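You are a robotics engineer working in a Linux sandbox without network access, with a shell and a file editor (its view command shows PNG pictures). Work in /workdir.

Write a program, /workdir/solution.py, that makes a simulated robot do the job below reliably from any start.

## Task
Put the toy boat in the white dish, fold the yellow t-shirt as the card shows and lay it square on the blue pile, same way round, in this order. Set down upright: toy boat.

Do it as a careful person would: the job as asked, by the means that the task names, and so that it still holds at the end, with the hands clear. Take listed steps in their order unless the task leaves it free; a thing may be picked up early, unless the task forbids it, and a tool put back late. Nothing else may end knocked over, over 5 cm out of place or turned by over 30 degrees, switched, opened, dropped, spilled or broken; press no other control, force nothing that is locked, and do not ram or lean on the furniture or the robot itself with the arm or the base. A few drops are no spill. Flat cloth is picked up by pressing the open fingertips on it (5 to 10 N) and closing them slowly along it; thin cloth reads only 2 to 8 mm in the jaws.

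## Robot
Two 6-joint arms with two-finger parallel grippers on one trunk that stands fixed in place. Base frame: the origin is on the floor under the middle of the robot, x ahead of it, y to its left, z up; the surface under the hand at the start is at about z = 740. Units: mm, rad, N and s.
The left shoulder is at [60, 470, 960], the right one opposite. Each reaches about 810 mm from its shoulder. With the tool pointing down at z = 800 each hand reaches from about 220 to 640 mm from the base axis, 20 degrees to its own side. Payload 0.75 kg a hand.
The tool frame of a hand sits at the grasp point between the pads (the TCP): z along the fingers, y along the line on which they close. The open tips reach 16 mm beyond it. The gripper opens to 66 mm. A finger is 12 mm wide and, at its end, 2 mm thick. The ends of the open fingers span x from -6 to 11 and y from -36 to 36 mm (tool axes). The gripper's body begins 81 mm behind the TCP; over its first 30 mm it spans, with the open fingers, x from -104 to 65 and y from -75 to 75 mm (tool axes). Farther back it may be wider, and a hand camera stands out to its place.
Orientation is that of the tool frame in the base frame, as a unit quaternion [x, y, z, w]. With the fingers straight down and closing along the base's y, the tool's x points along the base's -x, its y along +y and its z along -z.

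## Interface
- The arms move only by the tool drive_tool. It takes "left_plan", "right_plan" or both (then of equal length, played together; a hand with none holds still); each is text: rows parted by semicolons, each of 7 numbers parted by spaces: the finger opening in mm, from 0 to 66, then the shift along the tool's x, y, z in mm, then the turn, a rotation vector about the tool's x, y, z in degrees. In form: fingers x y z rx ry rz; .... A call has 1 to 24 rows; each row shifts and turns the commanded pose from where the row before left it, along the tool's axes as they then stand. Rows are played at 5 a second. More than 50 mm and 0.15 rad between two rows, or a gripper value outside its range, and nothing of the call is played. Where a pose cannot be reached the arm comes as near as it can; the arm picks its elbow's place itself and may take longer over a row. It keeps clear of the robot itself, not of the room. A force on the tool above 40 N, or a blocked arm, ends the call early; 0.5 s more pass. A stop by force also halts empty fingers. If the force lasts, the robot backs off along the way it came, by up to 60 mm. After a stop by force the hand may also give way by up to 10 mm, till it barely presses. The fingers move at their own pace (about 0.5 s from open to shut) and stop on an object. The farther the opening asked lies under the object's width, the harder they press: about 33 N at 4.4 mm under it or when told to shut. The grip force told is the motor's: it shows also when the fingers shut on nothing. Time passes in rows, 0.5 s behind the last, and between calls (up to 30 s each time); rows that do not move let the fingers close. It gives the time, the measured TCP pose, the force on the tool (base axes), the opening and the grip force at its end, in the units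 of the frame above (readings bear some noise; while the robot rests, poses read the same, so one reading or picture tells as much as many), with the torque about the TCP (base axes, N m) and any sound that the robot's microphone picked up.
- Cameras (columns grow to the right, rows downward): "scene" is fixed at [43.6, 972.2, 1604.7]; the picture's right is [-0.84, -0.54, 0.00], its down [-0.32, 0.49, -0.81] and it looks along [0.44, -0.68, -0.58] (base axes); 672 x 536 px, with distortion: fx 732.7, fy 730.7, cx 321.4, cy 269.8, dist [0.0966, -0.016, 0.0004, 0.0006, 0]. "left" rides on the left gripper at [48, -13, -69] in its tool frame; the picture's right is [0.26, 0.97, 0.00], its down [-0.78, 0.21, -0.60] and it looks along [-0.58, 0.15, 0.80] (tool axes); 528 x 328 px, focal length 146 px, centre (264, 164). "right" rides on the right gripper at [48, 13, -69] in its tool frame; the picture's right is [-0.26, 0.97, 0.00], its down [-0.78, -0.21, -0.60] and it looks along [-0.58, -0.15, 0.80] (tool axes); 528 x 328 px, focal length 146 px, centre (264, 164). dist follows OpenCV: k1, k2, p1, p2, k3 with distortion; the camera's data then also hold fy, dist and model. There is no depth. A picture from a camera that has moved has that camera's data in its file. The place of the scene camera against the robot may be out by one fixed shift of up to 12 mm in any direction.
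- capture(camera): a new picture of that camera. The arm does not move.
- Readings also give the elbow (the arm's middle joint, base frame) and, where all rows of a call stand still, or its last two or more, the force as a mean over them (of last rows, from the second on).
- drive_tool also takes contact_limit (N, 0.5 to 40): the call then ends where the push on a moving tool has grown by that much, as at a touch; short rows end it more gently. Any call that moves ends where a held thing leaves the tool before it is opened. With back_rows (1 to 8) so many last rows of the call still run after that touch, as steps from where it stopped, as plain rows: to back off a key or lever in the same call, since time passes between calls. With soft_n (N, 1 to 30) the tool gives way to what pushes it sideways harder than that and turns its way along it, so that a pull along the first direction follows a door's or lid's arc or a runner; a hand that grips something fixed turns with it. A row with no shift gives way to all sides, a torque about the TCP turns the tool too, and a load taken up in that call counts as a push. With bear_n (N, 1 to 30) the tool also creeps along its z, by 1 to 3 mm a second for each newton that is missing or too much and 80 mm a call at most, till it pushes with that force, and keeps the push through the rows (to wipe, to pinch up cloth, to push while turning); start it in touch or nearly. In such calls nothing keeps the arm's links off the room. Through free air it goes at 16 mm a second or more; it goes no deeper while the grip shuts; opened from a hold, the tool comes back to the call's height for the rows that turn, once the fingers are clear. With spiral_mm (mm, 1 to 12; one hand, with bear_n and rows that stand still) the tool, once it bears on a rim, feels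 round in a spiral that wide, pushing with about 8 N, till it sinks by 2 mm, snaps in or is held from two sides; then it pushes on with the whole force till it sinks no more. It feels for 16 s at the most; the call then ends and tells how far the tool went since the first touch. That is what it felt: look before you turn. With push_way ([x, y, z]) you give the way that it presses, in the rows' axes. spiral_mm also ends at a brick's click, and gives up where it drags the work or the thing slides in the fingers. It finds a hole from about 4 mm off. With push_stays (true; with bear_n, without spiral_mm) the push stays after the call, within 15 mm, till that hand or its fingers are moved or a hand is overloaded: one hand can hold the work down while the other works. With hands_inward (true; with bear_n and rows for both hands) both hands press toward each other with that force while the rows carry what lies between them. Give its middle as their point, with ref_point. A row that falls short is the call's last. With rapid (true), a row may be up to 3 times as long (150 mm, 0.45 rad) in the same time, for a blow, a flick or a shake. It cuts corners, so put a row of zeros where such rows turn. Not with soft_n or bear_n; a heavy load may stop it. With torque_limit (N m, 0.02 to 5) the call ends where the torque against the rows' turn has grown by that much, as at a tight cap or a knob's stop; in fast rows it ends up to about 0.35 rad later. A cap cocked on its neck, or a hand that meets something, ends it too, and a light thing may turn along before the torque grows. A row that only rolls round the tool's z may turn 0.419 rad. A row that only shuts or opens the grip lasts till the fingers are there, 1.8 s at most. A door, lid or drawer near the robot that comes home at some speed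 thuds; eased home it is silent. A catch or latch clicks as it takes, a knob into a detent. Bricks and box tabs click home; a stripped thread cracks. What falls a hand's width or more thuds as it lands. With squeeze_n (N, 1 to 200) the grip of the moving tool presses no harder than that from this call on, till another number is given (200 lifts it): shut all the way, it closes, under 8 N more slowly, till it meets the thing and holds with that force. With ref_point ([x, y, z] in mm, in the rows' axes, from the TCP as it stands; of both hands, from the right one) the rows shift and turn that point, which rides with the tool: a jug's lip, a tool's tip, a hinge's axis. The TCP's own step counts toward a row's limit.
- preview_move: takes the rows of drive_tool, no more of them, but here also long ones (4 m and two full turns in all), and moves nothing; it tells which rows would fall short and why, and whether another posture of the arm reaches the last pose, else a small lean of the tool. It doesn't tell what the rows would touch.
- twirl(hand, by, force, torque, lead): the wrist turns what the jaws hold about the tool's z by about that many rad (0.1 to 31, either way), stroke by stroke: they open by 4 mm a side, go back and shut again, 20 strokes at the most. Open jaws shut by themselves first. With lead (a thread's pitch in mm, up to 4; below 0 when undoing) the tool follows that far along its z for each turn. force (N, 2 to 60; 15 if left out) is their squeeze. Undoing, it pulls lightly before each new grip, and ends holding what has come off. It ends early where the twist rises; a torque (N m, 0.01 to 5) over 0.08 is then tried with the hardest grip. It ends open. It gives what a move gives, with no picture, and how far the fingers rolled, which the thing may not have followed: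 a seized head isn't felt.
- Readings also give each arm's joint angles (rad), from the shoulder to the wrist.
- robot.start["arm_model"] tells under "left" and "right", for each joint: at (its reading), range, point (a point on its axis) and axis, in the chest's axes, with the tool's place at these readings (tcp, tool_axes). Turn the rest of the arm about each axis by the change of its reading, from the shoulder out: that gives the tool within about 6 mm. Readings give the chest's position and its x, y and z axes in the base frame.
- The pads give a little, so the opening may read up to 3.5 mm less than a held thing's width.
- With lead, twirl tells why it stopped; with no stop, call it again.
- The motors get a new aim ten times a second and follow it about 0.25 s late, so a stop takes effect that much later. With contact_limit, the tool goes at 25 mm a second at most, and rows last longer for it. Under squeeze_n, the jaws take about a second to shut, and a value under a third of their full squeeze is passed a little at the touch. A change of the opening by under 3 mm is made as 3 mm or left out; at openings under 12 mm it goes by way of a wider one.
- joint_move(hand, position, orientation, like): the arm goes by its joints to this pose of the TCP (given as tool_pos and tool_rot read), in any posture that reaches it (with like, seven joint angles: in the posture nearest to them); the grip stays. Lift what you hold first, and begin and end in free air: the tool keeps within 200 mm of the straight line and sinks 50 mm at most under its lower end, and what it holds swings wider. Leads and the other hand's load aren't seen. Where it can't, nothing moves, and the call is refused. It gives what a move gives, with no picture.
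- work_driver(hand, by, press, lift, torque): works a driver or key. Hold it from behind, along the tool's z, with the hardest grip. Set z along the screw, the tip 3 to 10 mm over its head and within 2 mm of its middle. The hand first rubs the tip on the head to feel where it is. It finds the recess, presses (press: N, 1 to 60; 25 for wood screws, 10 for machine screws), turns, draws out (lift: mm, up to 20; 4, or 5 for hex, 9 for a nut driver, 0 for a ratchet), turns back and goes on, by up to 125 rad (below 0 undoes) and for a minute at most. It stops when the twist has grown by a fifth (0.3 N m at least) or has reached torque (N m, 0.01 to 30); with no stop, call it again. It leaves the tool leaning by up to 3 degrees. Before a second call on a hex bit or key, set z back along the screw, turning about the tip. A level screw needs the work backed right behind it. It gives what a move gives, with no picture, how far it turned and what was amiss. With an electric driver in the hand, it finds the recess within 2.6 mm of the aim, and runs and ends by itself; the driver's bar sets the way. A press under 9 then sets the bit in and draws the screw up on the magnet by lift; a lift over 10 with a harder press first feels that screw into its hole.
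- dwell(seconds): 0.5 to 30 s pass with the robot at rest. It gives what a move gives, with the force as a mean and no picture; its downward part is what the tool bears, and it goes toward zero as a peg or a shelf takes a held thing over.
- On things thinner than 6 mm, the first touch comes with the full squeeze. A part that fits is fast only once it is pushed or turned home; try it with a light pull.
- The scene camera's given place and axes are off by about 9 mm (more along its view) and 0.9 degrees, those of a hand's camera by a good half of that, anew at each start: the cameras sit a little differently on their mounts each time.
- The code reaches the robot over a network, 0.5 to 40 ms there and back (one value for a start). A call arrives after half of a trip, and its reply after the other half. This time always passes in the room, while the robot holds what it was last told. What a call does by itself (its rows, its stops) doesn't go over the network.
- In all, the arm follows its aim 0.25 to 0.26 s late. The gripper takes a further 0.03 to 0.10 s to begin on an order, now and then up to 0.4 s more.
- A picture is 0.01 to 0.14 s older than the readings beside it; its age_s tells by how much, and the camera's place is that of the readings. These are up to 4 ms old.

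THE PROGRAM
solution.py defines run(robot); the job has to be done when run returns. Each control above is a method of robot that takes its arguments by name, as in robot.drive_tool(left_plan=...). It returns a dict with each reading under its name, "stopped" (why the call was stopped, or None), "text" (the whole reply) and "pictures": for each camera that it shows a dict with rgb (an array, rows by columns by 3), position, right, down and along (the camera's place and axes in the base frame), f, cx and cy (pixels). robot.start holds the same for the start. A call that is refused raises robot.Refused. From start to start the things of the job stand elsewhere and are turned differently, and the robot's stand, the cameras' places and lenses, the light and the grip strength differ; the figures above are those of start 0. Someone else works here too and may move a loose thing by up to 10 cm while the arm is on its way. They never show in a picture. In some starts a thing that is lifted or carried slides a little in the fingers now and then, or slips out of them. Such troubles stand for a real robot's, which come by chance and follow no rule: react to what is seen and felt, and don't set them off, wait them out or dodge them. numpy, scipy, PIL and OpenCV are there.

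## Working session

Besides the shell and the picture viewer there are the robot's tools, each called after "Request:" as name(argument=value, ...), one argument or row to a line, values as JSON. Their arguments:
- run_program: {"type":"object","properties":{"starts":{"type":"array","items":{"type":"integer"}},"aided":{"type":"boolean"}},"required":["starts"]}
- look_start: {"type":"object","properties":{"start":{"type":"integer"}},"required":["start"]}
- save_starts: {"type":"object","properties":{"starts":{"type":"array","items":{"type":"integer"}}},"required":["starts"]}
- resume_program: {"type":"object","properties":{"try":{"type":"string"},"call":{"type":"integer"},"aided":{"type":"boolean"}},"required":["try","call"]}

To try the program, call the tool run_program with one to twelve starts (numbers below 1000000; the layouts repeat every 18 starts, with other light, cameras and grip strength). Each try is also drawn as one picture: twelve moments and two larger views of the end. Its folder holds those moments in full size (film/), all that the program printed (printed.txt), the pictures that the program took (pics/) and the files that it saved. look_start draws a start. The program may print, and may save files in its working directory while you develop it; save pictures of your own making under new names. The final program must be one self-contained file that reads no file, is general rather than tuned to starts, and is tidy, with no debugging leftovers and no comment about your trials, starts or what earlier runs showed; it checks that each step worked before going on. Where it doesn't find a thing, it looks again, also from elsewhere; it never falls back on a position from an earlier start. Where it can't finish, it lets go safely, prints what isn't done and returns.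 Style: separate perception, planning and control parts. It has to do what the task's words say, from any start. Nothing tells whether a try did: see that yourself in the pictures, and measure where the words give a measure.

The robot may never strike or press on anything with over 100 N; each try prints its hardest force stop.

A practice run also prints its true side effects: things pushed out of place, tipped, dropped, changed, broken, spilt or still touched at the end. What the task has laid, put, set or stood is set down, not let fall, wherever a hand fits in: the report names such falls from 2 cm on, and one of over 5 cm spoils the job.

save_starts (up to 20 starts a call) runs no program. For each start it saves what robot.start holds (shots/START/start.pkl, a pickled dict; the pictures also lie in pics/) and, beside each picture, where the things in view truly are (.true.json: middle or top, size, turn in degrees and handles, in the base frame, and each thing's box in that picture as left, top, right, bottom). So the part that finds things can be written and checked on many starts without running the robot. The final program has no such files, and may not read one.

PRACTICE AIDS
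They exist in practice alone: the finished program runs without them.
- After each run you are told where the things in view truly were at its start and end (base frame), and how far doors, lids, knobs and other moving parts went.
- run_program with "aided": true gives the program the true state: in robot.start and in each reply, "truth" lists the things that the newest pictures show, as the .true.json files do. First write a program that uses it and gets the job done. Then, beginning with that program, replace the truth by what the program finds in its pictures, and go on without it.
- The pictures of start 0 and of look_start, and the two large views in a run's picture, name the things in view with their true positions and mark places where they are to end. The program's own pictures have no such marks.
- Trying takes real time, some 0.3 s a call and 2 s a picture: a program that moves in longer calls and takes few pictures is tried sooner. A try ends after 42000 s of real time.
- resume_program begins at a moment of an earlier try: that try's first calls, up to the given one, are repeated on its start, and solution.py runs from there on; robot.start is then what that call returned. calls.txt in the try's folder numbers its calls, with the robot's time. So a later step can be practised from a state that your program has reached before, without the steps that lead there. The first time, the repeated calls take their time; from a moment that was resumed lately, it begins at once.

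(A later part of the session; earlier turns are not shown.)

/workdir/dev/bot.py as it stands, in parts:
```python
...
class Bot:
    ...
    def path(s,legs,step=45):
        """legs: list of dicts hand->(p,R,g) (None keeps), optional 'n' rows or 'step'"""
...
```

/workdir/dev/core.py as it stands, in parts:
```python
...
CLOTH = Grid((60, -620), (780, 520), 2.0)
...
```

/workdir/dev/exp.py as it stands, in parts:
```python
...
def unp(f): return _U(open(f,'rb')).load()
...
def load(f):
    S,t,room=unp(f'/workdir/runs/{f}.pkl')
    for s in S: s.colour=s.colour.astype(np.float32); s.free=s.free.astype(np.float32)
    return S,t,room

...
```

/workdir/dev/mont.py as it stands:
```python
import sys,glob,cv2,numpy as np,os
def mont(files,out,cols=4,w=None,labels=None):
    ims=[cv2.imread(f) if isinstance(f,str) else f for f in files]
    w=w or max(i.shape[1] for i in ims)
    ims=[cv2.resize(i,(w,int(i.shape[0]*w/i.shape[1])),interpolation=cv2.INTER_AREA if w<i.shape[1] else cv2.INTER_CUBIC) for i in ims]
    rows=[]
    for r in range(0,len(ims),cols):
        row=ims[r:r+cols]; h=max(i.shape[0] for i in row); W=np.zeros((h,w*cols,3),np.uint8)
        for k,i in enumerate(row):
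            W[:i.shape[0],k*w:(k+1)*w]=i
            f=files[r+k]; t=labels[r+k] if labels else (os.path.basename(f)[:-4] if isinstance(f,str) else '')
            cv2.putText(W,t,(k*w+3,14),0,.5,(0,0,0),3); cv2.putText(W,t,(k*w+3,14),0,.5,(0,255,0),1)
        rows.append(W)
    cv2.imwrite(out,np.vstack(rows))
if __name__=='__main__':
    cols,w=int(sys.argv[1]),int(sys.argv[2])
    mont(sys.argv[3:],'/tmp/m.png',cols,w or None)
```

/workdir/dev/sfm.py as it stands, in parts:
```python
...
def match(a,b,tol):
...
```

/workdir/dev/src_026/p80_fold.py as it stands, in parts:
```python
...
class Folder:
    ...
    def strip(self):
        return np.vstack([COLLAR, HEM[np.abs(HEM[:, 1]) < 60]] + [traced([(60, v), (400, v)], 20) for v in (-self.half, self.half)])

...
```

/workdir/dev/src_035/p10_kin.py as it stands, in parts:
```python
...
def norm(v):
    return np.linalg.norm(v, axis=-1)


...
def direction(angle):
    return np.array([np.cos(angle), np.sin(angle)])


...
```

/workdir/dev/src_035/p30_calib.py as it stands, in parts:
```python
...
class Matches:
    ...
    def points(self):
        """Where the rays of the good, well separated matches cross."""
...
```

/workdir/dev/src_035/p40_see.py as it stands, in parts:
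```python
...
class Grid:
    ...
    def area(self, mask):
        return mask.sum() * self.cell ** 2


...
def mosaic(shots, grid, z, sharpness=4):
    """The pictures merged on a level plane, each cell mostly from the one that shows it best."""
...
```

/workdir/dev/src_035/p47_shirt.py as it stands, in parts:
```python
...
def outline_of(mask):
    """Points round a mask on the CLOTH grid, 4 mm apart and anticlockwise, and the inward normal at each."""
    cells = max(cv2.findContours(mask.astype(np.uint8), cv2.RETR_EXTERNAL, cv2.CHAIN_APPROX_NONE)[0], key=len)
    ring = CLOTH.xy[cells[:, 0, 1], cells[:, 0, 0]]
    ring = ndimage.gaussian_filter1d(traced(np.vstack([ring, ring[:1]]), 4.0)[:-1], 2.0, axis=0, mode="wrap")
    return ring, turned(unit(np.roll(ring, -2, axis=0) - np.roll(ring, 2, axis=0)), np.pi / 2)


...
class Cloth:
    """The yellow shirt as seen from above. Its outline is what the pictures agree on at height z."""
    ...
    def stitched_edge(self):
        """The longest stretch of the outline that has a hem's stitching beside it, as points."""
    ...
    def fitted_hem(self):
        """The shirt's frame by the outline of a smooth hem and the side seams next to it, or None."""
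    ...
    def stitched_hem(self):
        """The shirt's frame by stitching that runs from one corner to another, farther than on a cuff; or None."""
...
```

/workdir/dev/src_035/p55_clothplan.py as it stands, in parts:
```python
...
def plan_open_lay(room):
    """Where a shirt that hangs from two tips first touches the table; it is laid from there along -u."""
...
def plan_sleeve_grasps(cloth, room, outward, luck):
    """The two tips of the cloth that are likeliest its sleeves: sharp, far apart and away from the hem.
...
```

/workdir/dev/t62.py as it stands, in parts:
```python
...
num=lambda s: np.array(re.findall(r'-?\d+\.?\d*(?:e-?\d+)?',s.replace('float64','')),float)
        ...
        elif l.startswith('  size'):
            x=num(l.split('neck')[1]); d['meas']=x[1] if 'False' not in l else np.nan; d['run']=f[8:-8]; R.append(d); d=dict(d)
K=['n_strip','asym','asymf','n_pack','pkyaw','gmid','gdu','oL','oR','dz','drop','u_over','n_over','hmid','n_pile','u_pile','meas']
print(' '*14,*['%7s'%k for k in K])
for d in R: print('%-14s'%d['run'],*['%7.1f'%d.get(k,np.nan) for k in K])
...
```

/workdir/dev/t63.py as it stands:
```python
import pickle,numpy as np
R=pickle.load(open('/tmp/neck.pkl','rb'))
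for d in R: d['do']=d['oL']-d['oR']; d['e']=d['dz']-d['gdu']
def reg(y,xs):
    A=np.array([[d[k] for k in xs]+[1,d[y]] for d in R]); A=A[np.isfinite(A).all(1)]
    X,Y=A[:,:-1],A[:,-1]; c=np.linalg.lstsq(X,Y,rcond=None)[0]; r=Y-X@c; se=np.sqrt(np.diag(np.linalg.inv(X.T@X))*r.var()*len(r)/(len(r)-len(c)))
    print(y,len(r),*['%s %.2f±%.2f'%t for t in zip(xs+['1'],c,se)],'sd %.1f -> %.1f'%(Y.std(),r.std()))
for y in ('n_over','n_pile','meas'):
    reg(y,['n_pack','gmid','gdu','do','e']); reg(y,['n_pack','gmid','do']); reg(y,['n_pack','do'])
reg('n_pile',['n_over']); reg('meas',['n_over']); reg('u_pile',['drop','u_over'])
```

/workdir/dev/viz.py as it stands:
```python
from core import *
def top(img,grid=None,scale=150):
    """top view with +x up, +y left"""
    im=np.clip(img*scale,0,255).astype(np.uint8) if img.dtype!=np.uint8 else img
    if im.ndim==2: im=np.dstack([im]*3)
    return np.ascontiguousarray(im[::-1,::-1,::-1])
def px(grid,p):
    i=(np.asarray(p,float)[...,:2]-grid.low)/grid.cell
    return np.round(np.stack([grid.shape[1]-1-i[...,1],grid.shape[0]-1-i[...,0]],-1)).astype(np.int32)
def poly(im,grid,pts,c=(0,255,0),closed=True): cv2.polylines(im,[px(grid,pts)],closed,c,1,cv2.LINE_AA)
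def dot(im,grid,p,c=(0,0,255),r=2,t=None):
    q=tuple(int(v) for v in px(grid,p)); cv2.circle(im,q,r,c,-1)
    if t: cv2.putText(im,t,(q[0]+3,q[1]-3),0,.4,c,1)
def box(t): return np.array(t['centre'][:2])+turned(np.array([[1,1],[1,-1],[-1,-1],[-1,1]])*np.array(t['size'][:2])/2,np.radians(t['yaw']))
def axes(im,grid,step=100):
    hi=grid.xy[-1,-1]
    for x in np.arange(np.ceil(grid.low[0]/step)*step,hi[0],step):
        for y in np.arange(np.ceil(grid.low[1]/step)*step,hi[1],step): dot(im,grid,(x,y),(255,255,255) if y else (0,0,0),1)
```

```bash
cd /workdir/dev; python3 - <<'E'
s=open('t62.py').read()
s=s.replace("d['run']=f[8:-8]; R.append(d); d=dict(d)","d['run']=f[8:-8]\n            if 'oL' in d: e=num(l); d.update(su=e[0],sv=e[1],eL=e[2],eC=e[3],eR=e[4],eF=e[5]); R.append(d)\n            d={}")
s=s.replace("'u_pile','meas']","'u_pile','meas','su','sv','eL','eC','eR','eF']").replace("%7s","%6s").replace("%7.1f","%6.1f")
open('t62.py','w').write(s)
E
python3 t62.py 032 033 034 035; python3 t63.py
```

```text
               n_strip   asym  asymf n_pack  pkyaw   gmid    gdu     oL     oR     dz   drop u_over n_over   hmid n_pile u_pile   meas     su     sv     eL     eC     eR     eF
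032_start54       4.2   -3.3   -5.0    2.2   -5.6  -17.1   -0.2    8.2    8.5    4.3  180.0   13.0    8.6   -1.5    9.3  108.8   -3.0   -3.9   -7.5   -3.7   -7.0   -4.2    2.7
032_start59       3.1   -3.5   -5.0   -1.5   -2.1   -8.3    4.5    8.2    8.2    3.8  182.1   24.5   -1.3    1.8    0.7  105.7    4.0   -2.8  -11.6  -11.3   -5.2   -0.4    2.2
032_start61       1.5   -2.0    1.0   -2.8   -1.0   -8.2   -6.5    7.8    8.6   -7.8  177.3   -6.9    9.1    2.0    2.8   91.6   -1.1  -32.0  -10.9    3.7  -22.6  -14.6   -9.4
032_start63      -1.5    5.3   -6.0    6.2   -7.0   -7.2    2.0    8.0    7.7    6.9  193.0   19.8   17.6    0.4   10.1  126.1    4.8   -5.9    8.7    6.9   -2.2    1.7   -3.9
032_start64       7.3    1.5   -1.0    4.2   -3.1  -11.1    7.2    7.7    8.1    6.8  182.9    7.5    3.8    0.3    3.3  113.2   -3.9   -0.0   -1.2   -2.5   -6.2    1.1    5.8
032_start68       7.4   -3.0   -3.8    3.5   -3.2  -13.7   -7.6    6.2    7.6   -7.1  186.2   22.1    8.6    0.1   14.5  115.8   -7.5    0.5  -18.6   -9.7   -5.5   -9.5    5.3
032_start75       4.6   -2.0   -3.8   -0.2    0.3   -4.6   -4.4    6.8    7.8  -13.9  204.7    7.7  -23.9    0.4  -12.7  129.2  -14.5    9.3  -14.3  -15.6    2.5    0.9    6.4
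033_start71      -0.0    0.7    0.0    2.8   -7.4  -15.1    4.5    7.6    7.6    6.8  187.7   -3.6   22.1    1.9   25.5  116.3   19.5   -0.2   10.0   11.2   -3.4   -1.4    3.0
033_start73      14.1    5.2   -2.2   14.1   -7.7  -14.4   12.8    7.2    8.6   12.3  187.8   19.3   21.3   -0.0    9.9  105.2   16.5    7.3    2.0    0.5  -10.2    1.3   17.2
033_start74       1.1   -9.8   -5.5   -2.5    2.6   -3.8   -6.0    6.7    8.0   -2.8  182.0    5.0   22.9   -4.3    6.1  112.1   -4.5  -10.7  -16.0  -18.2   -5.3    1.9   -5.8
033_start78      12.1   -2.3   -5.0    8.5    2.1    0.5   -2.0    8.2    7.2   -2.9  197.3   -1.9   -9.2    0.3  -20.3  109.4    5.6   -3.7   -7.5  -16.7   -2.1    8.3   -2.7
033_start79      -5.8    1.8    1.0   21.7  -11.0  -14.5   10.6    7.0    5.8    7.7  162.7    3.7   34.8    2.4   59.5   92.5    nan   -9.5   15.1    7.4  -16.5    7.5    6.8
033_start80       0.1   -0.3   -2.0   -2.5   -4.6  -12.7    8.7    6.1    8.0    7.4  187.9   25.6   -1.6    1.9    0.6  109.8   -1.2    1.8   -2.6    2.4   -2.6   -5.4    4.0
033_start81      -5.1    2.7   -0.8   -4.4   -5.3  -10.9    3.1    7.3    9.0    0.7  196.1   30.1  -14.3   -2.1    4.4  129.3   -2.8    3.7    2.2    3.0   -1.3   -1.1    4.6
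033_start83      -2.1   -1.8   -1.5   -1.6   -4.0  -10.7    7.4    6.7    8.1    6.9  176.8    3.7   16.2   -0.6   16.7  110.4   11.3  -16.3   -6.0   -0.7   -8.7   -6.3   -8.8
033_start84      -0.6   -4.3    0.2  -24.7    3.7  -10.5   -0.5    6.2    8.0    1.7  170.1   21.0   -1.9   -0.5   -1.0   89.9   -8.6  -25.7   -9.0   -3.7  -24.9   -6.3   -1.8
033_start87      -6.1    6.5    1.5   -2.3   -9.6  -16.6   -1.1    7.8    5.9   -1.3  181.9   12.8   32.9    1.6   61.4  115.6   58.6  -14.8   -0.7    5.3    1.9   -5.9  -16.7
033_start88      -3.9    4.3   -0.5   -8.5   -5.1  -11.5  -11.2    6.5    8.6  -11.6  163.5   15.7   14.5    1.5   19.0   74.5    6.9  -11.3   -3.5    5.4  -42.0  -10.7   28.6
034_start101    -10.5    1.2   -4.0  -12.5   -3.4  -10.8    4.0    7.1    9.2    3.4  171.5   14.0   -2.1    0.8    4.0  114.9   16.0    1.1   14.1    3.6   -5.6   10.5    6.7
034_start101     -9.5    0.2   -0.5  -11.4   -1.7   -9.4    0.3    7.4    7.6    2.5  168.7   11.6  -19.9   -0.3  -18.1  102.2   -8.9   -9.9    1.5   -3.5  -12.7    4.5    2.3
034_start102     14.3    4.5   -2.2   11.7   -6.4  -12.0    9.3    7.7    7.0    8.6  182.2   15.4   15.2   -0.2   10.2  120.2   -1.6   -5.3    4.3   -0.1   -1.5    3.8   -4.4
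034_start102     15.1    3.0   -3.5   13.5   -6.6  -16.7    2.7    7.3    7.3    1.7  170.5    1.5   31.4    0.0   27.8  112.9    2.8  -13.0   -2.0    0.5   -8.0   -2.7   -5.1
034_start104      2.5   -0.3   -2.2   -4.3   -0.8   -7.7   -4.7    7.1    7.4   -3.1  167.2    1.7    3.2    1.4    5.2   95.2   -3.1  -10.7   -3.6    0.4  -18.9   -4.1    8.2
034_start105      1.4    0.7   -1.2    0.8   -7.1  -12.9    0.8    6.7    8.4   -3.2  174.9    4.1  -10.0   -4.8  -17.1  108.6  -12.0   -6.2    3.1   -5.3   -6.3    8.3    0.0
034_start105     -2.0    3.7   -0.5   -4.1   -5.7  -12.3    6.0    7.0    7.9    7.7  180.7    7.3   10.4    0.6    3.8  113.7    4.5   -7.2   13.2    7.6   -4.2    5.6   -3.0
034_start106     36.2    1.5   -2.8   30.8   -3.0  -10.2   -2.8    8.2    8.0   -4.0  187.4   24.3   29.2    1.7   46.2  128.7   32.6  -11.0   -4.3    3.3    3.3   -7.7  -14.2
034_start106     24.1   -3.8   -7.8   21.1   -2.9  -12.1    3.4    7.1    7.7    1.3  185.2   18.9   22.1   -0.3   27.8  122.1   11.7  -12.2   -7.3    1.0    0.1   -8.3  -12.3
034_start90      -3.5    0.7    0.2   -6.3   -0.3   -2.7   -1.7    8.3    7.6    0.1  169.8   20.1    3.2    0.5    6.5  106.8   -1.3   -3.3  -11.2   -1.9   -6.5   -9.5    2.9
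034_start90      -6.6    2.2   -3.5   -6.1   -6.0  -11.7    1.5    7.9    8.3    4.0  173.0   19.3   18.1    2.1   28.7  116.7    7.1  -10.8  -11.6    2.6   -3.3  -15.0   -8.4
034_start91       0.2    1.7   -2.8   -1.2   -5.3  -12.3    3.4    6.7    7.6    9.8  191.2    9.8   -2.8   -1.6  -12.8  122.5    3.6    7.0    8.6   -2.4    2.5   10.8    4.3
034_start93     -10.1   -0.3   -2.5  -13.8    0.7   -0.4  -14.1    6.5    8.6   -9.8  175.3   30.0  -32.5   -1.2  -38.9  119.3  -21.9    0.0   -4.1  -15.2   -5.4   10.7    4.9
034_start93      14.4    1.8   -4.0    6.1   -1.8   -2.1  -10.5    6.5    8.3  -11.1  170.8   23.9   11.1    0.9    6.1  103.2   -8.9    0.7   -6.1   -6.3  -16.8   -0.0   17.3
034_start95     -13.4   -0.2    1.0  -12.3   -4.9  -15.5   -1.5    8.4   10.1    3.9  145.0   47.5  -29.9    5.1  -23.7  100.0  -19.8   -2.6   -0.4   -8.2   -8.3    7.7    5.7
034_start97       6.4   -1.7   -1.5   10.2   -4.2  -13.4    7.0    7.6    7.3    6.4  174.4   10.5    3.1    0.9   11.8  114.1   22.7   -8.4   -1.3   -3.9   -1.6    2.5   -6.9
034_start98       2.1   -4.7   -0.2    7.1   -5.9  -17.6    6.0    7.3    7.3   16.2  174.9    8.3   20.9   -1.6   14.0   99.8    9.8    6.3   -5.6   -2.4   -9.4   -3.3   15.5
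034_start98      12.2   -2.8   -0.8   15.6   -6.8  -17.7    8.7    7.3    6.6    6.4  165.6   -1.5   -1.6    1.7   12.9  106.9    7.9    1.6   10.5    4.7   -3.4    5.8    5.0
035_start108     -8.6    2.3    0.2   -9.4   -7.2  -19.6    4.8    8.4    8.1    6.5  179.5    6.8   -5.9    0.8    1.6  117.9    8.7   -5.9   10.8    6.5   -2.2    4.2   -3.8
035_start108     -1.9    3.7   -3.2   -6.0   -7.8  -17.5    2.6    7.9    7.5    4.5  173.8    3.4   14.2    0.2   16.0  113.2   12.2   -0.5    5.4    8.6   -1.7   -3.2    1.2
035_start110      8.3   -8.5   -2.0    7.7   -1.0   -9.9    1.5    6.5    7.5   -0.5  177.4   11.0    6.9    1.3   15.2  113.4   -0.7   -1.2  -12.2   -6.4    1.4   -6.4   -3.4
035_start110     10.0   -7.8   -3.8    3.1    3.3   -3.6   -8.5    6.2    8.1   -6.9  170.0   21.4  -22.8   -0.4  -30.5  111.8  -18.3   -7.1   -8.9  -15.4   -2.3    5.6   -5.9
035_start111     -0.4   -9.5    0.2   -3.2    2.4   -3.6   -4.3    8.5    8.8   -5.6  167.2    4.8  -12.5   -0.9  -13.0  119.2   14.5   -4.0  -24.5  -27.1   -4.0    1.5   -1.5
035_start113      3.0   -2.2  -12.8    0.7   -2.4  -11.5    3.0    6.8    7.0    4.4  170.6   12.2   16.8   -0.0   30.8  106.4   26.0  -17.3   -1.5   -2.7   -7.7    0.8  -10.0
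035_start115     -0.1   -4.3   -2.0   -3.0   -2.6  -11.4   -3.8    8.2    8.0    3.3  180.9    9.2   13.7    0.9   21.6  124.8   17.6  -12.2   -4.7    4.8    3.9   -9.9  -16.5
035_start116      0.5   -7.5   -3.8   -2.2   -0.3  -11.1   -1.3    6.4    7.2    0.5  186.7   16.2    7.2    1.1   19.5  117.8   24.2  -13.1   -5.3   -3.1    3.3   -2.9  -17.1
035_start117     -7.8    1.3   -6.5   -9.0   -7.0  -18.7   -0.5    6.6    7.3    0.9  176.2    1.5   21.5    0.8   38.5  123.3   32.6  -11.1   -0.1    2.1   -1.6   -2.2   -9.5
035_start117      0.4    1.2   -4.0   -6.0   -0.2   -2.8   -6.9    7.3    8.0   -7.9  181.6   30.3  -19.0    1.9  -24.2  121.1  -16.1   -3.7    0.5   -7.3   -4.5    5.8   -1.5
035_start118     -0.1   -1.2   -0.8    3.6   -5.1  -14.5    6.9    6.6    7.7    9.1  177.5   14.1   15.4    1.4   24.5  121.7   12.4   -2.2   -4.5    3.8   -4.2  -11.1   -1.4
035_start118    -12.1    2.8   -0.2  -10.8   -5.6  -13.4   -5.0    7.0    7.5    4.3  169.7   -0.1   -3.9    5.3   12.0  105.1   11.5    7.7   12.6    7.3  -12.6    5.3   20.4
035_start121      1.4    6.8   -0.2    1.6   -9.4  -12.8    2.5    6.1    6.5    6.2  176.7    3.2   43.6   -0.6   53.1  118.0   41.2   -4.2   13.2   12.8    8.3    0.1  -12.7
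035_start125      8.0   -8.2   -1.0   -7.8    2.7    3.8  -24.3    8.4    6.8  -25.6  191.0   11.9  -24.5    9.7   -4.7  122.5   -8.4  -14.5   -6.1    2.4    3.3   -9.4  -18.7
mean              2.1   -0.6   -2.3    0.3   -3.6  -10.7    0.1    7.3    7.8    1.0  178.1   12.6    5.6    0.7    9.3  112.0    5.7   -5.7   -2.0   -1.5   -5.8   -0.9   -0.5
sd                9.2    4.1    2.6   10.0    3.6    5.3    6.8    0.7    0.8    7.5   10.2   10.5   17.4    2.2   21.2   10.9   15.8    8.1    8.9    8.1    8.4    6.7    9.9
n_over 50 n_pack 0.77±0.24 gmid -1.18±0.52 gdu 0.04±0.41 do 1.98±2.14 e 0.85±0.65 1 -7.02±5.84 sd 17.4 -> 13.1
n_over 50 n_pack 0.67±0.21 gmid -1.35±0.38 do 2.30±2.11 1 -7.85±4.62 sd 17.4 -> 13.3
n_over 50 n_pack 0.77±0.23 do 2.46±2.37 1 6.63±2.54 sd 17.4 -> 15.1
n_pile 50 n_pack 0.61±0.28 gmid -2.36±0.61 gdu -0.56±0.48 do 6.14±2.51 e -0.28±0.77 1 -12.57±6.86 sd 21.2 -> 15.3
n_pile 50 n_pack 0.53±0.25 gmid -1.87±0.44 do 6.17±2.47 1 -7.61±5.41 sd 21.2 -> 15.6
n_pile 50 n_pack 0.68±0.29 do 6.38±2.89 1 12.42±3.10 sd 21.2 -> 18.4
meas 49 n_pack 0.16±0.23 gmid -1.18±0.50 gdu 0.07±0.39 do 6.26±2.08 e 0.10±0.63 1 -3.38±5.63 sd 15.8 -> 12.5
meas 49 n_pack 0.16±0.20 gmid -1.25±0.35 do 6.28±2.02 1 -4.00±4.35 sd 15.8 -> 12.5
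meas 49 n_pack 0.25±0.23 do 6.35±2.25 1 9.28±2.43 sd 15.8 -> 14.1
n_pile 50 n_over 1.08±0.08 1 3.23±1.47 sd 21.2 -> 9.7
meas 49 n_over 0.65±0.10 1 2.43±1.71 sd 15.8 -> 11.2
u_pile 50 drop 0.66±0.12 u_over 0.15±0.12 1 -7.86±21.74 sd 10.9 -> 8.5
```

```bash
cd /workdir; python3 - <<'E'
import cv2,glob,numpy as np
fs=sorted(glob.glob('runs/035_start112/m_*.png'))
ims=[]
for f in fs:
    im=cv2.imread(f)[:220,200:620].copy(); cv2.putText(im,f[-10:-4],(2,210),0,0.5,(0,0,255)); ims.append(im)
cv2.imwrite('/tmp/m.png',np.vstack([np.hstack(ims[i:i+3]) for i in (0,3,6)]))
E
cat dev/src/p50_plan.py | sed -n 1,135p
```

```text
# ======================================================================================
# Planning: poses of the hands
# ======================================================================================

CAMERA_MOUNT = np.array([48.0, 0.0, -69.0])
DISH_FLOOR, DISH_RIM, BOAT_TOP, HEAP_HEIGHT = 5.0, 22.0, 41.0, 85.0


def least_lean(hand, pose_at, most=1.65):
    """The first of the poses pose_at(lean) that the arm reaches, or None."""
    for lean in np.arange(0.0, most, 0.02):
        pose = pose_at(lean)
        if within_span(hand, pose):
            return pose if reachable(hand, pose) else None
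    return None


def headroom(pose, room):
    """How far the gripper's body stays above the table, the pile, the dish with the boat, and the leaning card."""
    points = body_points(pose)
    card_face = TABLE_Z + 3 * (room.card.local(points)[:, 0] + room.card.size[0] / 2)
    in_dish = room.dish.distance(points)
    floor = np.select([room.card.distance(points) < 0, room.pile.distance(points) < 8, in_dish < -15, in_dish < 8],
                      [card_face, PILE_TOP, TABLE_Z + BOAT_TOP, TABLE_Z + DISH_RIM], TABLE_Z)
    return (points[:, 2] - floor).min()


def finger_room(pose, room):
    """How far open fingertips on the table stay from the dish and the pile."""
    tips = tip_of(pose) + np.outer([-25, 0, 25], pose.R[:, 1])
    return min(thing.distance(tips).min() for thing in (room.dish, room.pile)) - 9 if tips[1, 2] < PILE_TOP - 10 else np.inf


def pinch_choices(room, hand, grasp, z):
    """(cost, pose) with both fingertips level; cheap ones are upright and close along the wanted direction."""
    tip, toward, closing = at_height(grasp.point, z), azimuth(hand, grasp.point), grasp.inward
    yaws, leans = np.meshgrid(closing + np.radians(np.arange(0, 360, 15)), np.arange(-0.6, 0.95, 0.06))
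    askew = np.abs(wrap(yaws - toward))
    cost = 0.6 * wrap(2 * (yaws + np.pi / 2 - closing)) ** 2 / 4 + leans ** 2 + 0.01 * askew
    if grasp.facing is not None:
        cost[np.abs(wrap(yaws - grasp.facing)) > 1.2] = np.inf
    setback = np.moveaxis(direction(yaws) * np.sin(leans), 0, -1) * (WRIST_TO_TCP + TCP_TO_TIP)
    cost[(norm(tip[:2] - SHOULDER[hand][:2] - setback) > WRIST_SPAN) | (askew > 2.1)] = np.inf
    choices = []
    for k in np.flatnonzero(np.isfinite(cost)):
        pose = tip_pose(tip, tool_axes(yaws.flat[k], leans.flat[k]))
        clear = min(headroom(pose, room), finger_room(pose, room)) if reachable(hand, pose) else 0.0
        if clear > 2:
            choices.append((cost.flat[k] + 0.05 * max(16 - clear, 0), pose))
    return sorted(choices, key=lambda choice: choice[0])


def pinch_poses(room, grasps, z, holding={}):
    """Poses for one or two hands that pinch, clear of each other and of a hand that is holding; or None."""
    choices = {hand: pinch_choices(room, hand, grasp, z) for hand, grasp in grasps.items()}
    if len(grasps) + len(holding) > 1:
        choices = {hand: own[:40] + own[40::4] for hand, own in choices.items()}
    choices.update({hand: [(0.0, pose)] for hand, pose in holding.items()})
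    for choice in sorted(itertools.product(*choices.values()), key=lambda pair: sum(c[0] for c in pair)):
        poses = [pose for _, pose in choice]
        if len(poses) == 1 or hand_gap(*poses) > 16:
            return dict(zip(grasps, poses))
    return None


def eased(room, grasps, way):
    """The grasps, each moved a little in a direction if that gives the hands much better poses."""
    def option(hand, by):
        grasp = grasps[hand]._replace(point=grasps[hand].point + direction(way) * by)
        return 0.015 * by + min((cost for cost, _ in pinch_choices(room, hand, grasp, TABLE_Z)[2:]), default=np.inf), grasp

    pairs = itertools.product(*([option(hand, by) for by in range(0, 49, 12)] for hand in HANDS))
    ranked = [{"left": left, "right": right} for (_, left), (_, right) in sorted(pairs, key=lambda pair: pair[0][0] + pair[1][0])]
    return next((pair for pair in ranked[:12] if pinch_poses(room, pair, TABLE_Z)), ranked[0])


def off_the_things(room, grasp):
    """The grasp moved into the cloth as far as it takes for the fingers to miss the pile and the dish."""
    for inset in np.arange(0.0, 61.0, 5.0):
        point = inside(grasp, inset).point
        if room.pile.distance(point) > 36 and room.dish.distance(point) > 24 and point[0] > 212:
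            return inside(grasp, inset)
    return None


def inside(grasp, inset, turn=0.0):
    return grasp._replace(point=grasp.point + direction(grasp.inward) * inset, inward=grasp.inward + turn)


def view_pose(hand, target, distance, yaw=None):
    """Has the hand's camera look at a point, or as little short of it as it can, from steeply above."""
    toward = azimuth(hand, target)

    def pose_at(lean, short):
        axes = tool_axes(toward if yaw is None else yaw, lean, toward)
        sight = axes @ unit([-0.07, 0.0, 1.0])
        return Pose(target - at_height(direction(toward) * short, 0) - sight * distance - axes @ CAMERA_MOUNT, axes)

    for short in range(0, 200, 25):
        pose = least_lean(hand, lambda lean: pose_at(lean, short), 1.2) or made_reachable(hand, pose_at(0.3, short))
        if pose is not None:
            return pose
    raise OutOfReach("a place can't be looked at")


# ======================================================================================
# Planning: the boat
# ======================================================================================

NUDGE = 36.0
FOLDING_GROUND = [(200, -100), (450, 90), (570, 10), (650, -120), (680, -280), (400, -480), (200, -400)]

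Berth = namedtuple("Berth", "centre z yaw cost")
Carry = namedtuple("Carry", "hand take stand opening")
Hold = namedtuple("Hold", "point height opening")
BY_HULL, BY_CABIN = Hold((-6.0, 0.0), 5.0, 52.0), Hold((-9.0, 0.0), 19.0, 36.0)


def boat_grip(hand, tip, yaw, pitch):
    """A pose that closes across a hull lying along `yaw`, rolled only as far as the reach demands."""
    side = yaw + np.copysign(np.pi / 2, wrap(azimuth(hand, tip) - yaw))
    roll_axis = np.array([np.sin(side), -np.cos(side), 0.0])
    return least_lean(hand, lambda roll: tip_pose(tip + UP * 20 * np.sin(roll),
                                                  from_rotvec(roll_axis * roll) @ tool_axes(yaw, pitch)), 0.6)


def plan_boat_carry(hand, dish, boat, berths):
    """Poses to take the boat and to stand it in one of the berths, with the jaws as level as can be.

    Where the dish's wall leaves a finger no room beside the hull, the boat is taken by its cabin.
    """
    beside = boat.world([(u, v) for u in (-16, 4) for v in range(-36, 37, 4)])
    hold, height, opening = BY_CABIN if np.abs(dish.distance(beside) + 3).min() < 4 else BY_HULL
    ground = TABLE_Z + DISH_FLOOR * (dish.distance(boat.centre) < 0)
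    best, best_cost = None, np.inf
```

View /tmp/m.png

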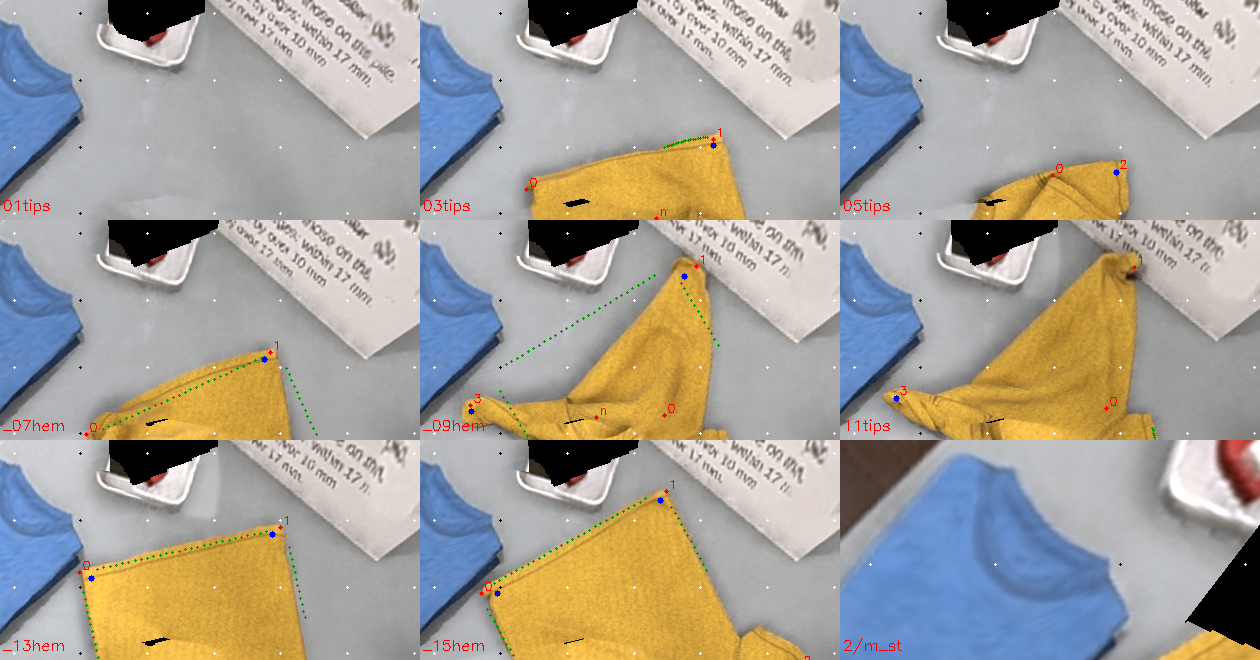

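```bash
cd /workdir; python3 - <<'E'
import glob,re
num=lambda s:[float(x) for x in re.findall(r'-?\d+\.?\d*',s.replace('float64',''))]
n=0;ok=[]
for f in sorted(glob.glob('runs/03[1-5]_start*/out.txt')):
    seq=[];sh=''
    for l in open(f):
        if l.startswith('  shut'):
            sh+=' '.join(m[0][0]+m[1] for m in re.findall(r"'(left|right)', ([\d.]+)",l))+(' FIRM ' if 'FIRM' in l else ' ')
        elif re.match(r'\[.*?\] \d\d(tips|hem)',l): seq=[];sh=''
        elif l.startswith('   stretch'): a,b=num(l); seq.append((a,a-b))
        elif 'STOPPED' in l:
            print(f[5:18],sh,'|',' '.join('%d:%d'%s for s in seq),'|',l.split('STOPPED')[1][:60].strip()); seq=[];sh=''
        elif re.match(r'\[.*?\] stretch',l) and seq: n+=1; ok.append((sh,seq)); seq=[];sh=''
print(n)
for sh,seq in ok[::6]: print(sh,'|',' '.join('%d:%d'%s for s in seq))
E
```

```text
031_start37/o l4.8 r5.1  | 306:2 336:6 366:5 396:11 426:22 | stopped in row 1 (left hand): the held thing left the tool;
031_start41/o l4.0 r6.5  | 373:9 403:22 433:39 | stopped in row 1 (left hand): the held thing left the tool;
031_start41/o l6.1 r2.9  | 355:10 385:12 415:18 445:19 475:33 | stopped in row 1 (right hand): the held thing left the tool
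031_start43/o  |  | stopped in row 2 (left hand): the held thing left the tool;
031_start48/o l4.1 r2.5  | 325:4 355:6 385:13 415:24 445:39 | stopped in row 1 (left hand): the held thing left the tool;
031_start48/o l2.0 r2.5  | 302:6 332:15 362:28 | stopped in row 1 (right hand): the held thing left the tool
032_start62/o l5.2 r3.4  | 297:23 322:26 | stopped in row 1 (left hand): the held thing left the tool;
032_start69/o  |  | stopped in row 5 (right hand): the held thing left the tool
032_start69/o l4.4 r4.0  |  | stopped in row 3 (right hand): the held thing left the tool
032_start70/o l4.5 r4.5  | 401:3 426:5 451:7 476:13 501:13 526:23 551:32 | stopped in row 1 (left hand): the held thing left the tool;
033_start84/o  |  | stopped in row 22 (right hand): the held thing left the too
034_start104/ l3.1 r2.6  | 297:8 322:9 347:9 372:9 397:10 422:9 447:11 472:18 497:28 | stopped in row 1 (left hand): the held thing left the tool;
034_start104/ l5.0 r3.4  | 334:13 359:21 384:32 | stopped in row 1 (left hand): the held thing left the tool;
034_start104/ r1.7 l3.7  |  | stopped in row 4 (right hand): the held thing left the tool
034_start90/o l4.3 r2.9  | 305:6 330:5 355:10 380:18 405:28 | stopped in row 1 (left hand): the held thing left the tool;
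034_start91/o l2.2 r3.5 r2.2 l2.4 r5.5 r2.9 l2.9 r2.2 l6.9 r7.7 l6.2  |  | stopped in row 3 (left hand): the held thing left the tool;
034_start91/o r5.0 l4.9 l4.1 r4.2  |  | stopped in row 5 (left hand): the held thing left the tool;
034_start91/o l6.4 r3.9  | 396:7 421:6 446:7 471:11 496:12 | stopped in row 1 (left hand): the held thing left the tool;
034_start94/o l3.2 r3.5  | 297:2 322:1 347:1 372:3 397:8 422:15 447:17 472:18 | stopped in row 1 (right hand): the held thing left the tool
034_start94/o l2.3 r7.8  |  | stopped in row 4 (left hand): the held thing left the tool;
034_start95/o  |  | stopped in row 11 (left hand): the held thing left the tool
034_start95/o  |  | stopped in row 2 (left hand): the force on the tool passed
034_start95/o  |  | stopped in row 2 (left hand): the force on the tool passed
034_start95/o  |  | stopped in row 1 (left hand): the force on the tool passed
034_start97/o l4.6 r5.4  | 386:5 411:9 436:12 461:17 486:25 511:32 | stopped in row 1 (left hand): the held thing left the tool;
035_start111/ l4.8 r3.5  | 297:9 322:10 347:12 372:12 397:13 422:19 447:31 | stopped in row 1 (left hand): the held thing left the tool;
035_start113/ l3.5 r3.5  | 343:14 368:14 393:17 418:18 443:25 | stopped in row 1 (left hand): the held thing left the tool;
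035_start115/ l4.6 r4.6  | 443:11 468:14 493:23 | stopped in row 1 (left hand): the held thing left the tool;
035_start116/ l3.2 r3.2 r3.2 l2.4 r3.2 r5.2 l3.2 r3.2 l6.4 r7.2 l0.0 l3.2 FIRM l1.6  |  | stopped in row 4 (left hand): the held thing left the tool;
035_start118/ l5.7 r4.2  | 327:-1 352:1 377:1 402:4 427:10 452:18 | stopped in row 1 (left hand): the held thing left the tool;
035_start121/ l3.4 r4.8  | 297:8 322:7 347:10 372:12 397:18 | stopped in row 1 (left hand): the held thing left the tool;
035_start122/ l3.6 r6.3  | 297:7 322:8 347:6 372:9 397:12 422:13 447:11 472:15 497:19 522:27 | stopped in row 1 (left hand): the held thing left the tool;
035_start122/ l7.9 r6.9  |  | stopped in row 4 (left hand): the held thing left the tool;
035_start122/ l4.0 r4.6  | 362:1 387:1 412:4 437:10 462:20 | stopped in row 1 (left hand): the held thing left the tool;
229
l2.9 r3.8  | 302:13 332:12 362:10 392:13 422:13 452:20 482:32 512:47
l3.1 r2.4  | 302:9 332:8 362:9 392:9 422:10 452:14 482:24 512:38 542:54
l3.4 r2.4  | 399:6 429:15 459:26 489:43
l2.2 r2.5  | 302:10 332:14 362:12 392:13 422:11 452:13 482:19 512:30 542:43
l4.3 r0.0 r3.2 FIRM  | 302:24 332:40 362:49
l6.5 r2.3  | 346:13 376:17 406:27 436:41 466:57
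l2.5 r6.2  | 302:10 332:11 362:11 392:9 422:13 452:17 482:24 512:39 542:55
l3.1 r4.6  | 374:14 404:22 434:36 464:53
l2.7 r0.0 r4.7 FIRM  | 302:-1 332:2 362:3 392:2 422:7 452:16 482:32 512:47
l6.2 r3.7  | 412:5 442:11 472:18 502:28 532:42 562:59
l0.0 r3.4 l6.5 FIRM  | 297:13 322:21 347:34
l2.2 r3.4  | 297:9 322:10 347:14 372:11 397:11 422:10 447:10 472:16 497:22 522:31 547:44
l1.9 r2.4  | 297:13 322:12 347:12 372:14 397:12 422:14 447:15 472:18 497:27 522:38
l2.6 r5.8  | 297:10 322:8 347:12 372:12 397:10 422:13 447:16 472:26 497:34
l2.6 r2.9  | 297:0 322:3 347:5 372:3 397:3 422:5 447:11 472:16 497:26 522:38
l2.4 r2.8  | 297:9 322:8 347:9 372:6 397:7 422:8 447:9 472:11 497:19 522:28 547:42
l1.7 r3.8  | 395:5 420:5 445:4 470:7 495:12 520:19 545:27 570:38
l2.2 r4.2  | 297:11 322:14 347:11 372:12 397:13 422:14 447:15 472:19 497:29 522:43
l3.1 r3.4  | 297:5 322:3 347:5 372:5 397:6 422:8 447:12 472:17 497:27 522:41
l2.3 r2.3  | 297:10 322:8 347:11 372:9 397:11 422:16 447:22 472:32
l3.6 r2.9  | 376:10 401:16 426:20 451:29 476:31 501:46
l2.9 r2.3  | 344:7 369:14 394:21 419:26 444:39
l3.7 r3.7  | 425:5 450:15 475:26 500:35
l9.0 r3.1  | 365:8 390:16 415:29 440:43
l2.7 r2.9  | 409:6 434:6 459:10 484:15 509:22 534:34
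l1.9 r3.5  | 317:7 342:8 367:12 392:16 417:23 442:34
l2.4 r3.5  | 297:1 322:6 347:5 372:7 397:10 422:18 447:25 472:39
l2.2 r4.6  | 337:5 362:4 387:6 412:6 437:6 462:10 487:17 512:26 537:36
l5.8 r4.8  | 297:7 322:7 347:7 372:11 397:18 422:30 447:43
l2.5 r2.5  | 455:4 480:9 505:13 530:23 555:35
l2.4 r4.3  | 322:12 347:21 372:32 397:45
l2.4 r3.0  | 400:2 425:8 450:10 475:15 500:20 525:30 550:40
l4.0 r3.4  | 352:19 377:15 402:18 427:22 452:29 477:36
l7.6 r2.4  | 417:14 442:21 467:26 492:37
l4.5 r3.5  | 370:1 395:0 420:-1 445:-1 470:7 495:13 520:23 545:34
l2.2 r6.2  | 351:11 376:20 401:29 426:41
l3.4 r5.8  | 297:33
l0.0 r2.8 l4.4 FIRM  | 297:3 322:4 347:4 372:4 397:5 422:5 447:8 472:15 497:26 522:40
l2.4 r2.0  | 442:10 467:16 492:18 517:25 542:39
```

```bash
cd /workdir/dev; cat t31.py; cat t33.py; time python3 t31.py | tail -2; python3 t33.py later | tail -5;  python3 t33.py first | tail -3
```

```text
"""cache Cloth for all tips/hem states"""
from exp import *
import glob,re,ast
out=pickle.load(open('states.pkl','rb')) if os.path.exists('states.pkl') else {}
for d in sorted(glob.glob('../runs/02[89]_*')+glob.glob('../runs/0[3-9]*_*')):
    if not os.path.exists(d+'/out.txt'): continue
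    prev=None; run=os.path.basename(d)
    for l in open(d+'/out.txt'):
        m=re.match(r'\[\d+ t=.*?\] (\d\d)?(tips|hem|flat|stretch) (\[\[.*?\]\]) (\[.*?\])(.*)',l)
        if l.startswith('Looking') or l.startswith('Folding'): prev='mishap'
        if not m: continue
        if m[2]=='stretch':
            tips=[np.array(x.split(),float) for x in re.findall(r'\[([^\],]*)\]',m[5])[:2]]; prev=norm(tips[0]-tips[1])
        elif not m[1]: prev='laid'
        else:
            key=f'{run}/s_{m[1]}{m[2]}'
            if key not in out:
                S,t,room=load(key); cl=Cloth(S,room,745.); pic=np.clip(mosaic(S,CLOTH,745.)[0]*170,0,255).astype(np.uint8); del cl.shots
                out[key]=(cl,t,room,prev,pic)
pickle.dump(out,open('states.pkl','wb')); print(len(out))
from exp import *
from mont import mont
import io,contextlib
def hw(cl,room):
    f=cl.fitted_hem() or cl.stitched_hem()
    try: g=hem_grasps(cl,room,f,False); return int(norm(g['left'].point-g['right'].point))
    except Exception: return ''
D=pickle.load(open('states.pkl','rb')); ims=[];ns=[]
for k,(cl,t,room,prev,pic) in D.items():
    if (len(sys.argv)>2 and not re.search(sys.argv[2],k)) or k.endswith('flat') or (sys.argv[1]=='first')!=(prev is None): continue
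    K=np.array(t['own_corners']+[t['neck']])[:,:2]
    if k.endswith('hem') and norm(K[0]-K[1])>290: continue
    with contextlib.redirect_stdout(io.StringIO()): g=plan_sleeve_grasps(cl,room,direction(0.56 if prev=='laid' else plan_open_lay(room).yaw),lambda:0)
    im=top(pic/170.,scale=170); lab=''
    for p in cl.stitched_edge(): dot(im,CLOTH,p,(0,150,0),1)
    for p,_,s in cl.tips(0.06): dot(im,CLOTH,p,(255,0,0),2)
    for h in g or ():
        dot(im,CLOTH,g[h].point,(255,0,255),5); d=norm(K-g[h].point); lab+=' %s%d'%('HHSSN'[d.argmin()],d.min())
    for i,p in enumerate(K): dot(im,CLOTH,p,r=1,t='HHSSn'[i])
    ims.append(im[50:310,170:520]); ns.append(k[1:].replace('_start','s').replace('/s_',' ')[:9]+' %d'%(CLOTH.area(cl.mask)/1000)+lab); print(ns[-1],str(prev)[:3],'hem',int(norm(K[0]-K[1])),'F'*bool(cl.fitted_hem()),'S'*bool(cl.stitched_hem()), hw(cl,room))
mont(ims,'/tmp/m.png',7,285,ns)
real	1m48.709s
user	0m45.593s
sys	0m27.758s
Traceback (most recent call last):
  File "/workdir/dev/t33.py", line 8, in <module>
    D=pickle.load(open('states.pkl','rb')); ims=[];ns=[]
EOFError: Ran out of input
Traceback (most recent call last):
  File "/workdir/dev/t33.py", line 8, in <module>
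    D=pickle.load(open('states.pkl','rb')); ims=[];ns=[]
EOFError: Ran out of input
```

```bash
cd /workdir/dev; free -g | head -2; nproc; df -h /workdir | tail -1; rm states.pkl; mkdir -p st; cat > t31.py <<'E'
"""cache Cloth for all tips/hem states (st/*.pkl)"""
from exp import *
import glob,re,ast
for d in sorted(glob.glob('../runs/02[89]_*')+glob.glob('../runs/0[3-9]*_*')):
    if not os.path.exists(d+'/out.txt'): continue
    prev=None; run=os.path.basename(d)
    for l in open(d+'/out.txt'):
        m=re.match(r'\[\d+ t=.*?\] (\d\d)?(tips|hem|flat|stretch) (\[\[.*?\]\]) (\[.*?\])(.*)',l)
        if l.startswith('Looking') or l.startswith('Folding'): prev='mishap'
        if not m: continue
        if m[2]=='stretch':
            tips=[np.array(x.split(),float) for x in re.findall(r'\[([^\],]*)\]',m[5])[:2]]; prev=norm(tips[0]-tips[1])
        elif not m[1]: prev='laid'
        else:
            key=f'{run}/s_{m[1]}{m[2]}'; f='st/'+key.replace('/','+')+'.pkl'
            if not os.path.exists(f):
                S,t,room=load(key); cl=Cloth(S,room,745.); pic=np.clip(mosaic(S,CLOTH,745.)[0]*170,0,255).astype(np.uint8); del cl.shots
                pickle.dump((cl,t,room,prev,pic),open(f,'wb'))
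E
cat >> exp.py <<'E'
def states(pat=''):
    import glob,re
    for f in sorted(glob.glob('/workdir/dev/st/*.pkl')):
        k=os.path.basename(f)[:-4].replace('+','/')
        if re.search(pat,k): yield k,unp(f)
E
sed -i "s/^D=pickle.load(open('states.pkl','rb')); //; s/in D.items():/in states():/" t33.py; time python3 t31.py; ls st | wc -l
```

```text
               total        used        free      shared  buff/cache   available
Mem:               3           0           1           0           1           3
2
/dev/vda        252G   15G   67G  19% /
589
real	4m10.992s
user	3m30.504s
sys	0m32.235s
```

```bash
cd /workdir/dev; cat > t70.py <<'E'
from exp import *
import io,contextlib
out=[]; lay={}
for k,(cl,t,room,prev,pic) in states():
    K=np.array(t['own_corners']+[t['neck']])[:,:2]; run=k.split('/')[0]
    with contextlib.redirect_stdout(io.StringIO()):
        if run not in lay: lay[run]=plan_open_lay(room).yaw
    o=direction(0.56 if prev=='laid' else lay[run]); tips=cl.tips(0.06); hem=cl.stitched_edge()
    d=dict(k=k,K=K,prev=prev,o=o,tips=tips,hem=hem,pts=cl.points[::4].astype(np.float32),area=CLOTH.area(cl.mask),room=room,F=cl.fitted_hem(),S=cl.stitched_hem(),ring=outline_of(cl.mask)[0],printed=cl.printed)
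    if k.endswith('tips'):
        g=plan_sleeve_grasps(cl,room,o,lambda:0); d['g']=g
    out.append(d)
pickle.dump(out,open('feat.pkl','wb'))
E
time python3 t70.py; cat > t71.py <<'E'
from exp import *
from collections import Counter
D=pickle.load(open('feat.pkl','rb'))
def lab(K,p):
    d=norm(K-p)-[0,0,25,25,25]; return ('H0','H1','S2','S3','N')[d.argmin()] if d.min()<60 else 'o'
C=Counter()
for d in D:
    if d.get('g'):
        kind='heap' if d['area']<45000 else 'laid' if d['prev']=='laid' else 'mishap' if isinstance(d['prev'],str) else 'open'
        C[kind,''.join(sorted(lab(d['K'],g.point)[0] for g in d['g'].values()))]+=1
for k in sorted(C): print(k,C[k])
E
python3 t71.py
```

```text
('heap', 'HN') 24
('heap', 'HS') 16
('heap', 'NS') 10
('heap', 'No') 2
('heap', 'SS') 103
('heap', 'So') 4
('laid', 'HH') 1
('laid', 'HN') 1
('laid', 'HS') 2
('laid', 'SS') 12
('mishap', 'HN') 2
('mishap', 'HS') 1
('open', 'HN') 22
('open', 'HS') 45
('open', 'Ho') 4
('open', 'NS') 11
('open', 'No') 4
('open', 'SS') 52
('open', 'So') 11
real	1m57.968s
user	1m56.716s
sys	0m0.779s
```

```bash
cd /workdir/dev; cat > t72.py <<'E'
from exp import *
from mont import mont
D=pickle.load(open('feat.pkl','rb'))
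def lab(K,p):
    d=norm(K-p)-[0,0,25,25,25]; return ('H0','H1','S2','S3','N')[d.argmin()] if d.min()<60 else 'o'
def draw(L,picks):
    ims=[];ns=[]
    for d,P in zip(L,picks):
        pic=unp('st/'+d['k'].replace('/','+')+'.pkl')[4]; im=top(pic/170.,scale=170)
        for p in d['hem']: dot(im,CLOTH,p,(0,150,0),1)
        for p,_,s in d['tips']: dot(im,CLOTH,p,(255,0,0),2)
        for p in P: dot(im,CLOTH,p,(255,0,255),5)
        for i,p in enumerate(d['K']): dot(im,CLOTH,p,r=1,t='HHSSn'[i])
        ims.append(im[70:310,190:520]); ns.append(d['k'][1:].replace('_start','s').replace('/s_',' ')[:9]+' a%d s%s'%(d['area']/1000,str(d['prev'])[:3]))
    mont(ims,'/tmp/m.png',8,245,ns)
if __name__=='__main__':
    L=[d for d in D if d.get('g') and d['area']>45000 and not isinstance(d['prev'],str) and d['prev'] and sorted(lab(d['K'],g.point) for g in d['g'].values())!=['S2','S3']]
    L=L[int(sys.argv[1])::2][:48]; draw(L,[[g.point for g in d['g'].values()] for d in L])
E
python3 t72.py 0
```

```text
(no output)
```

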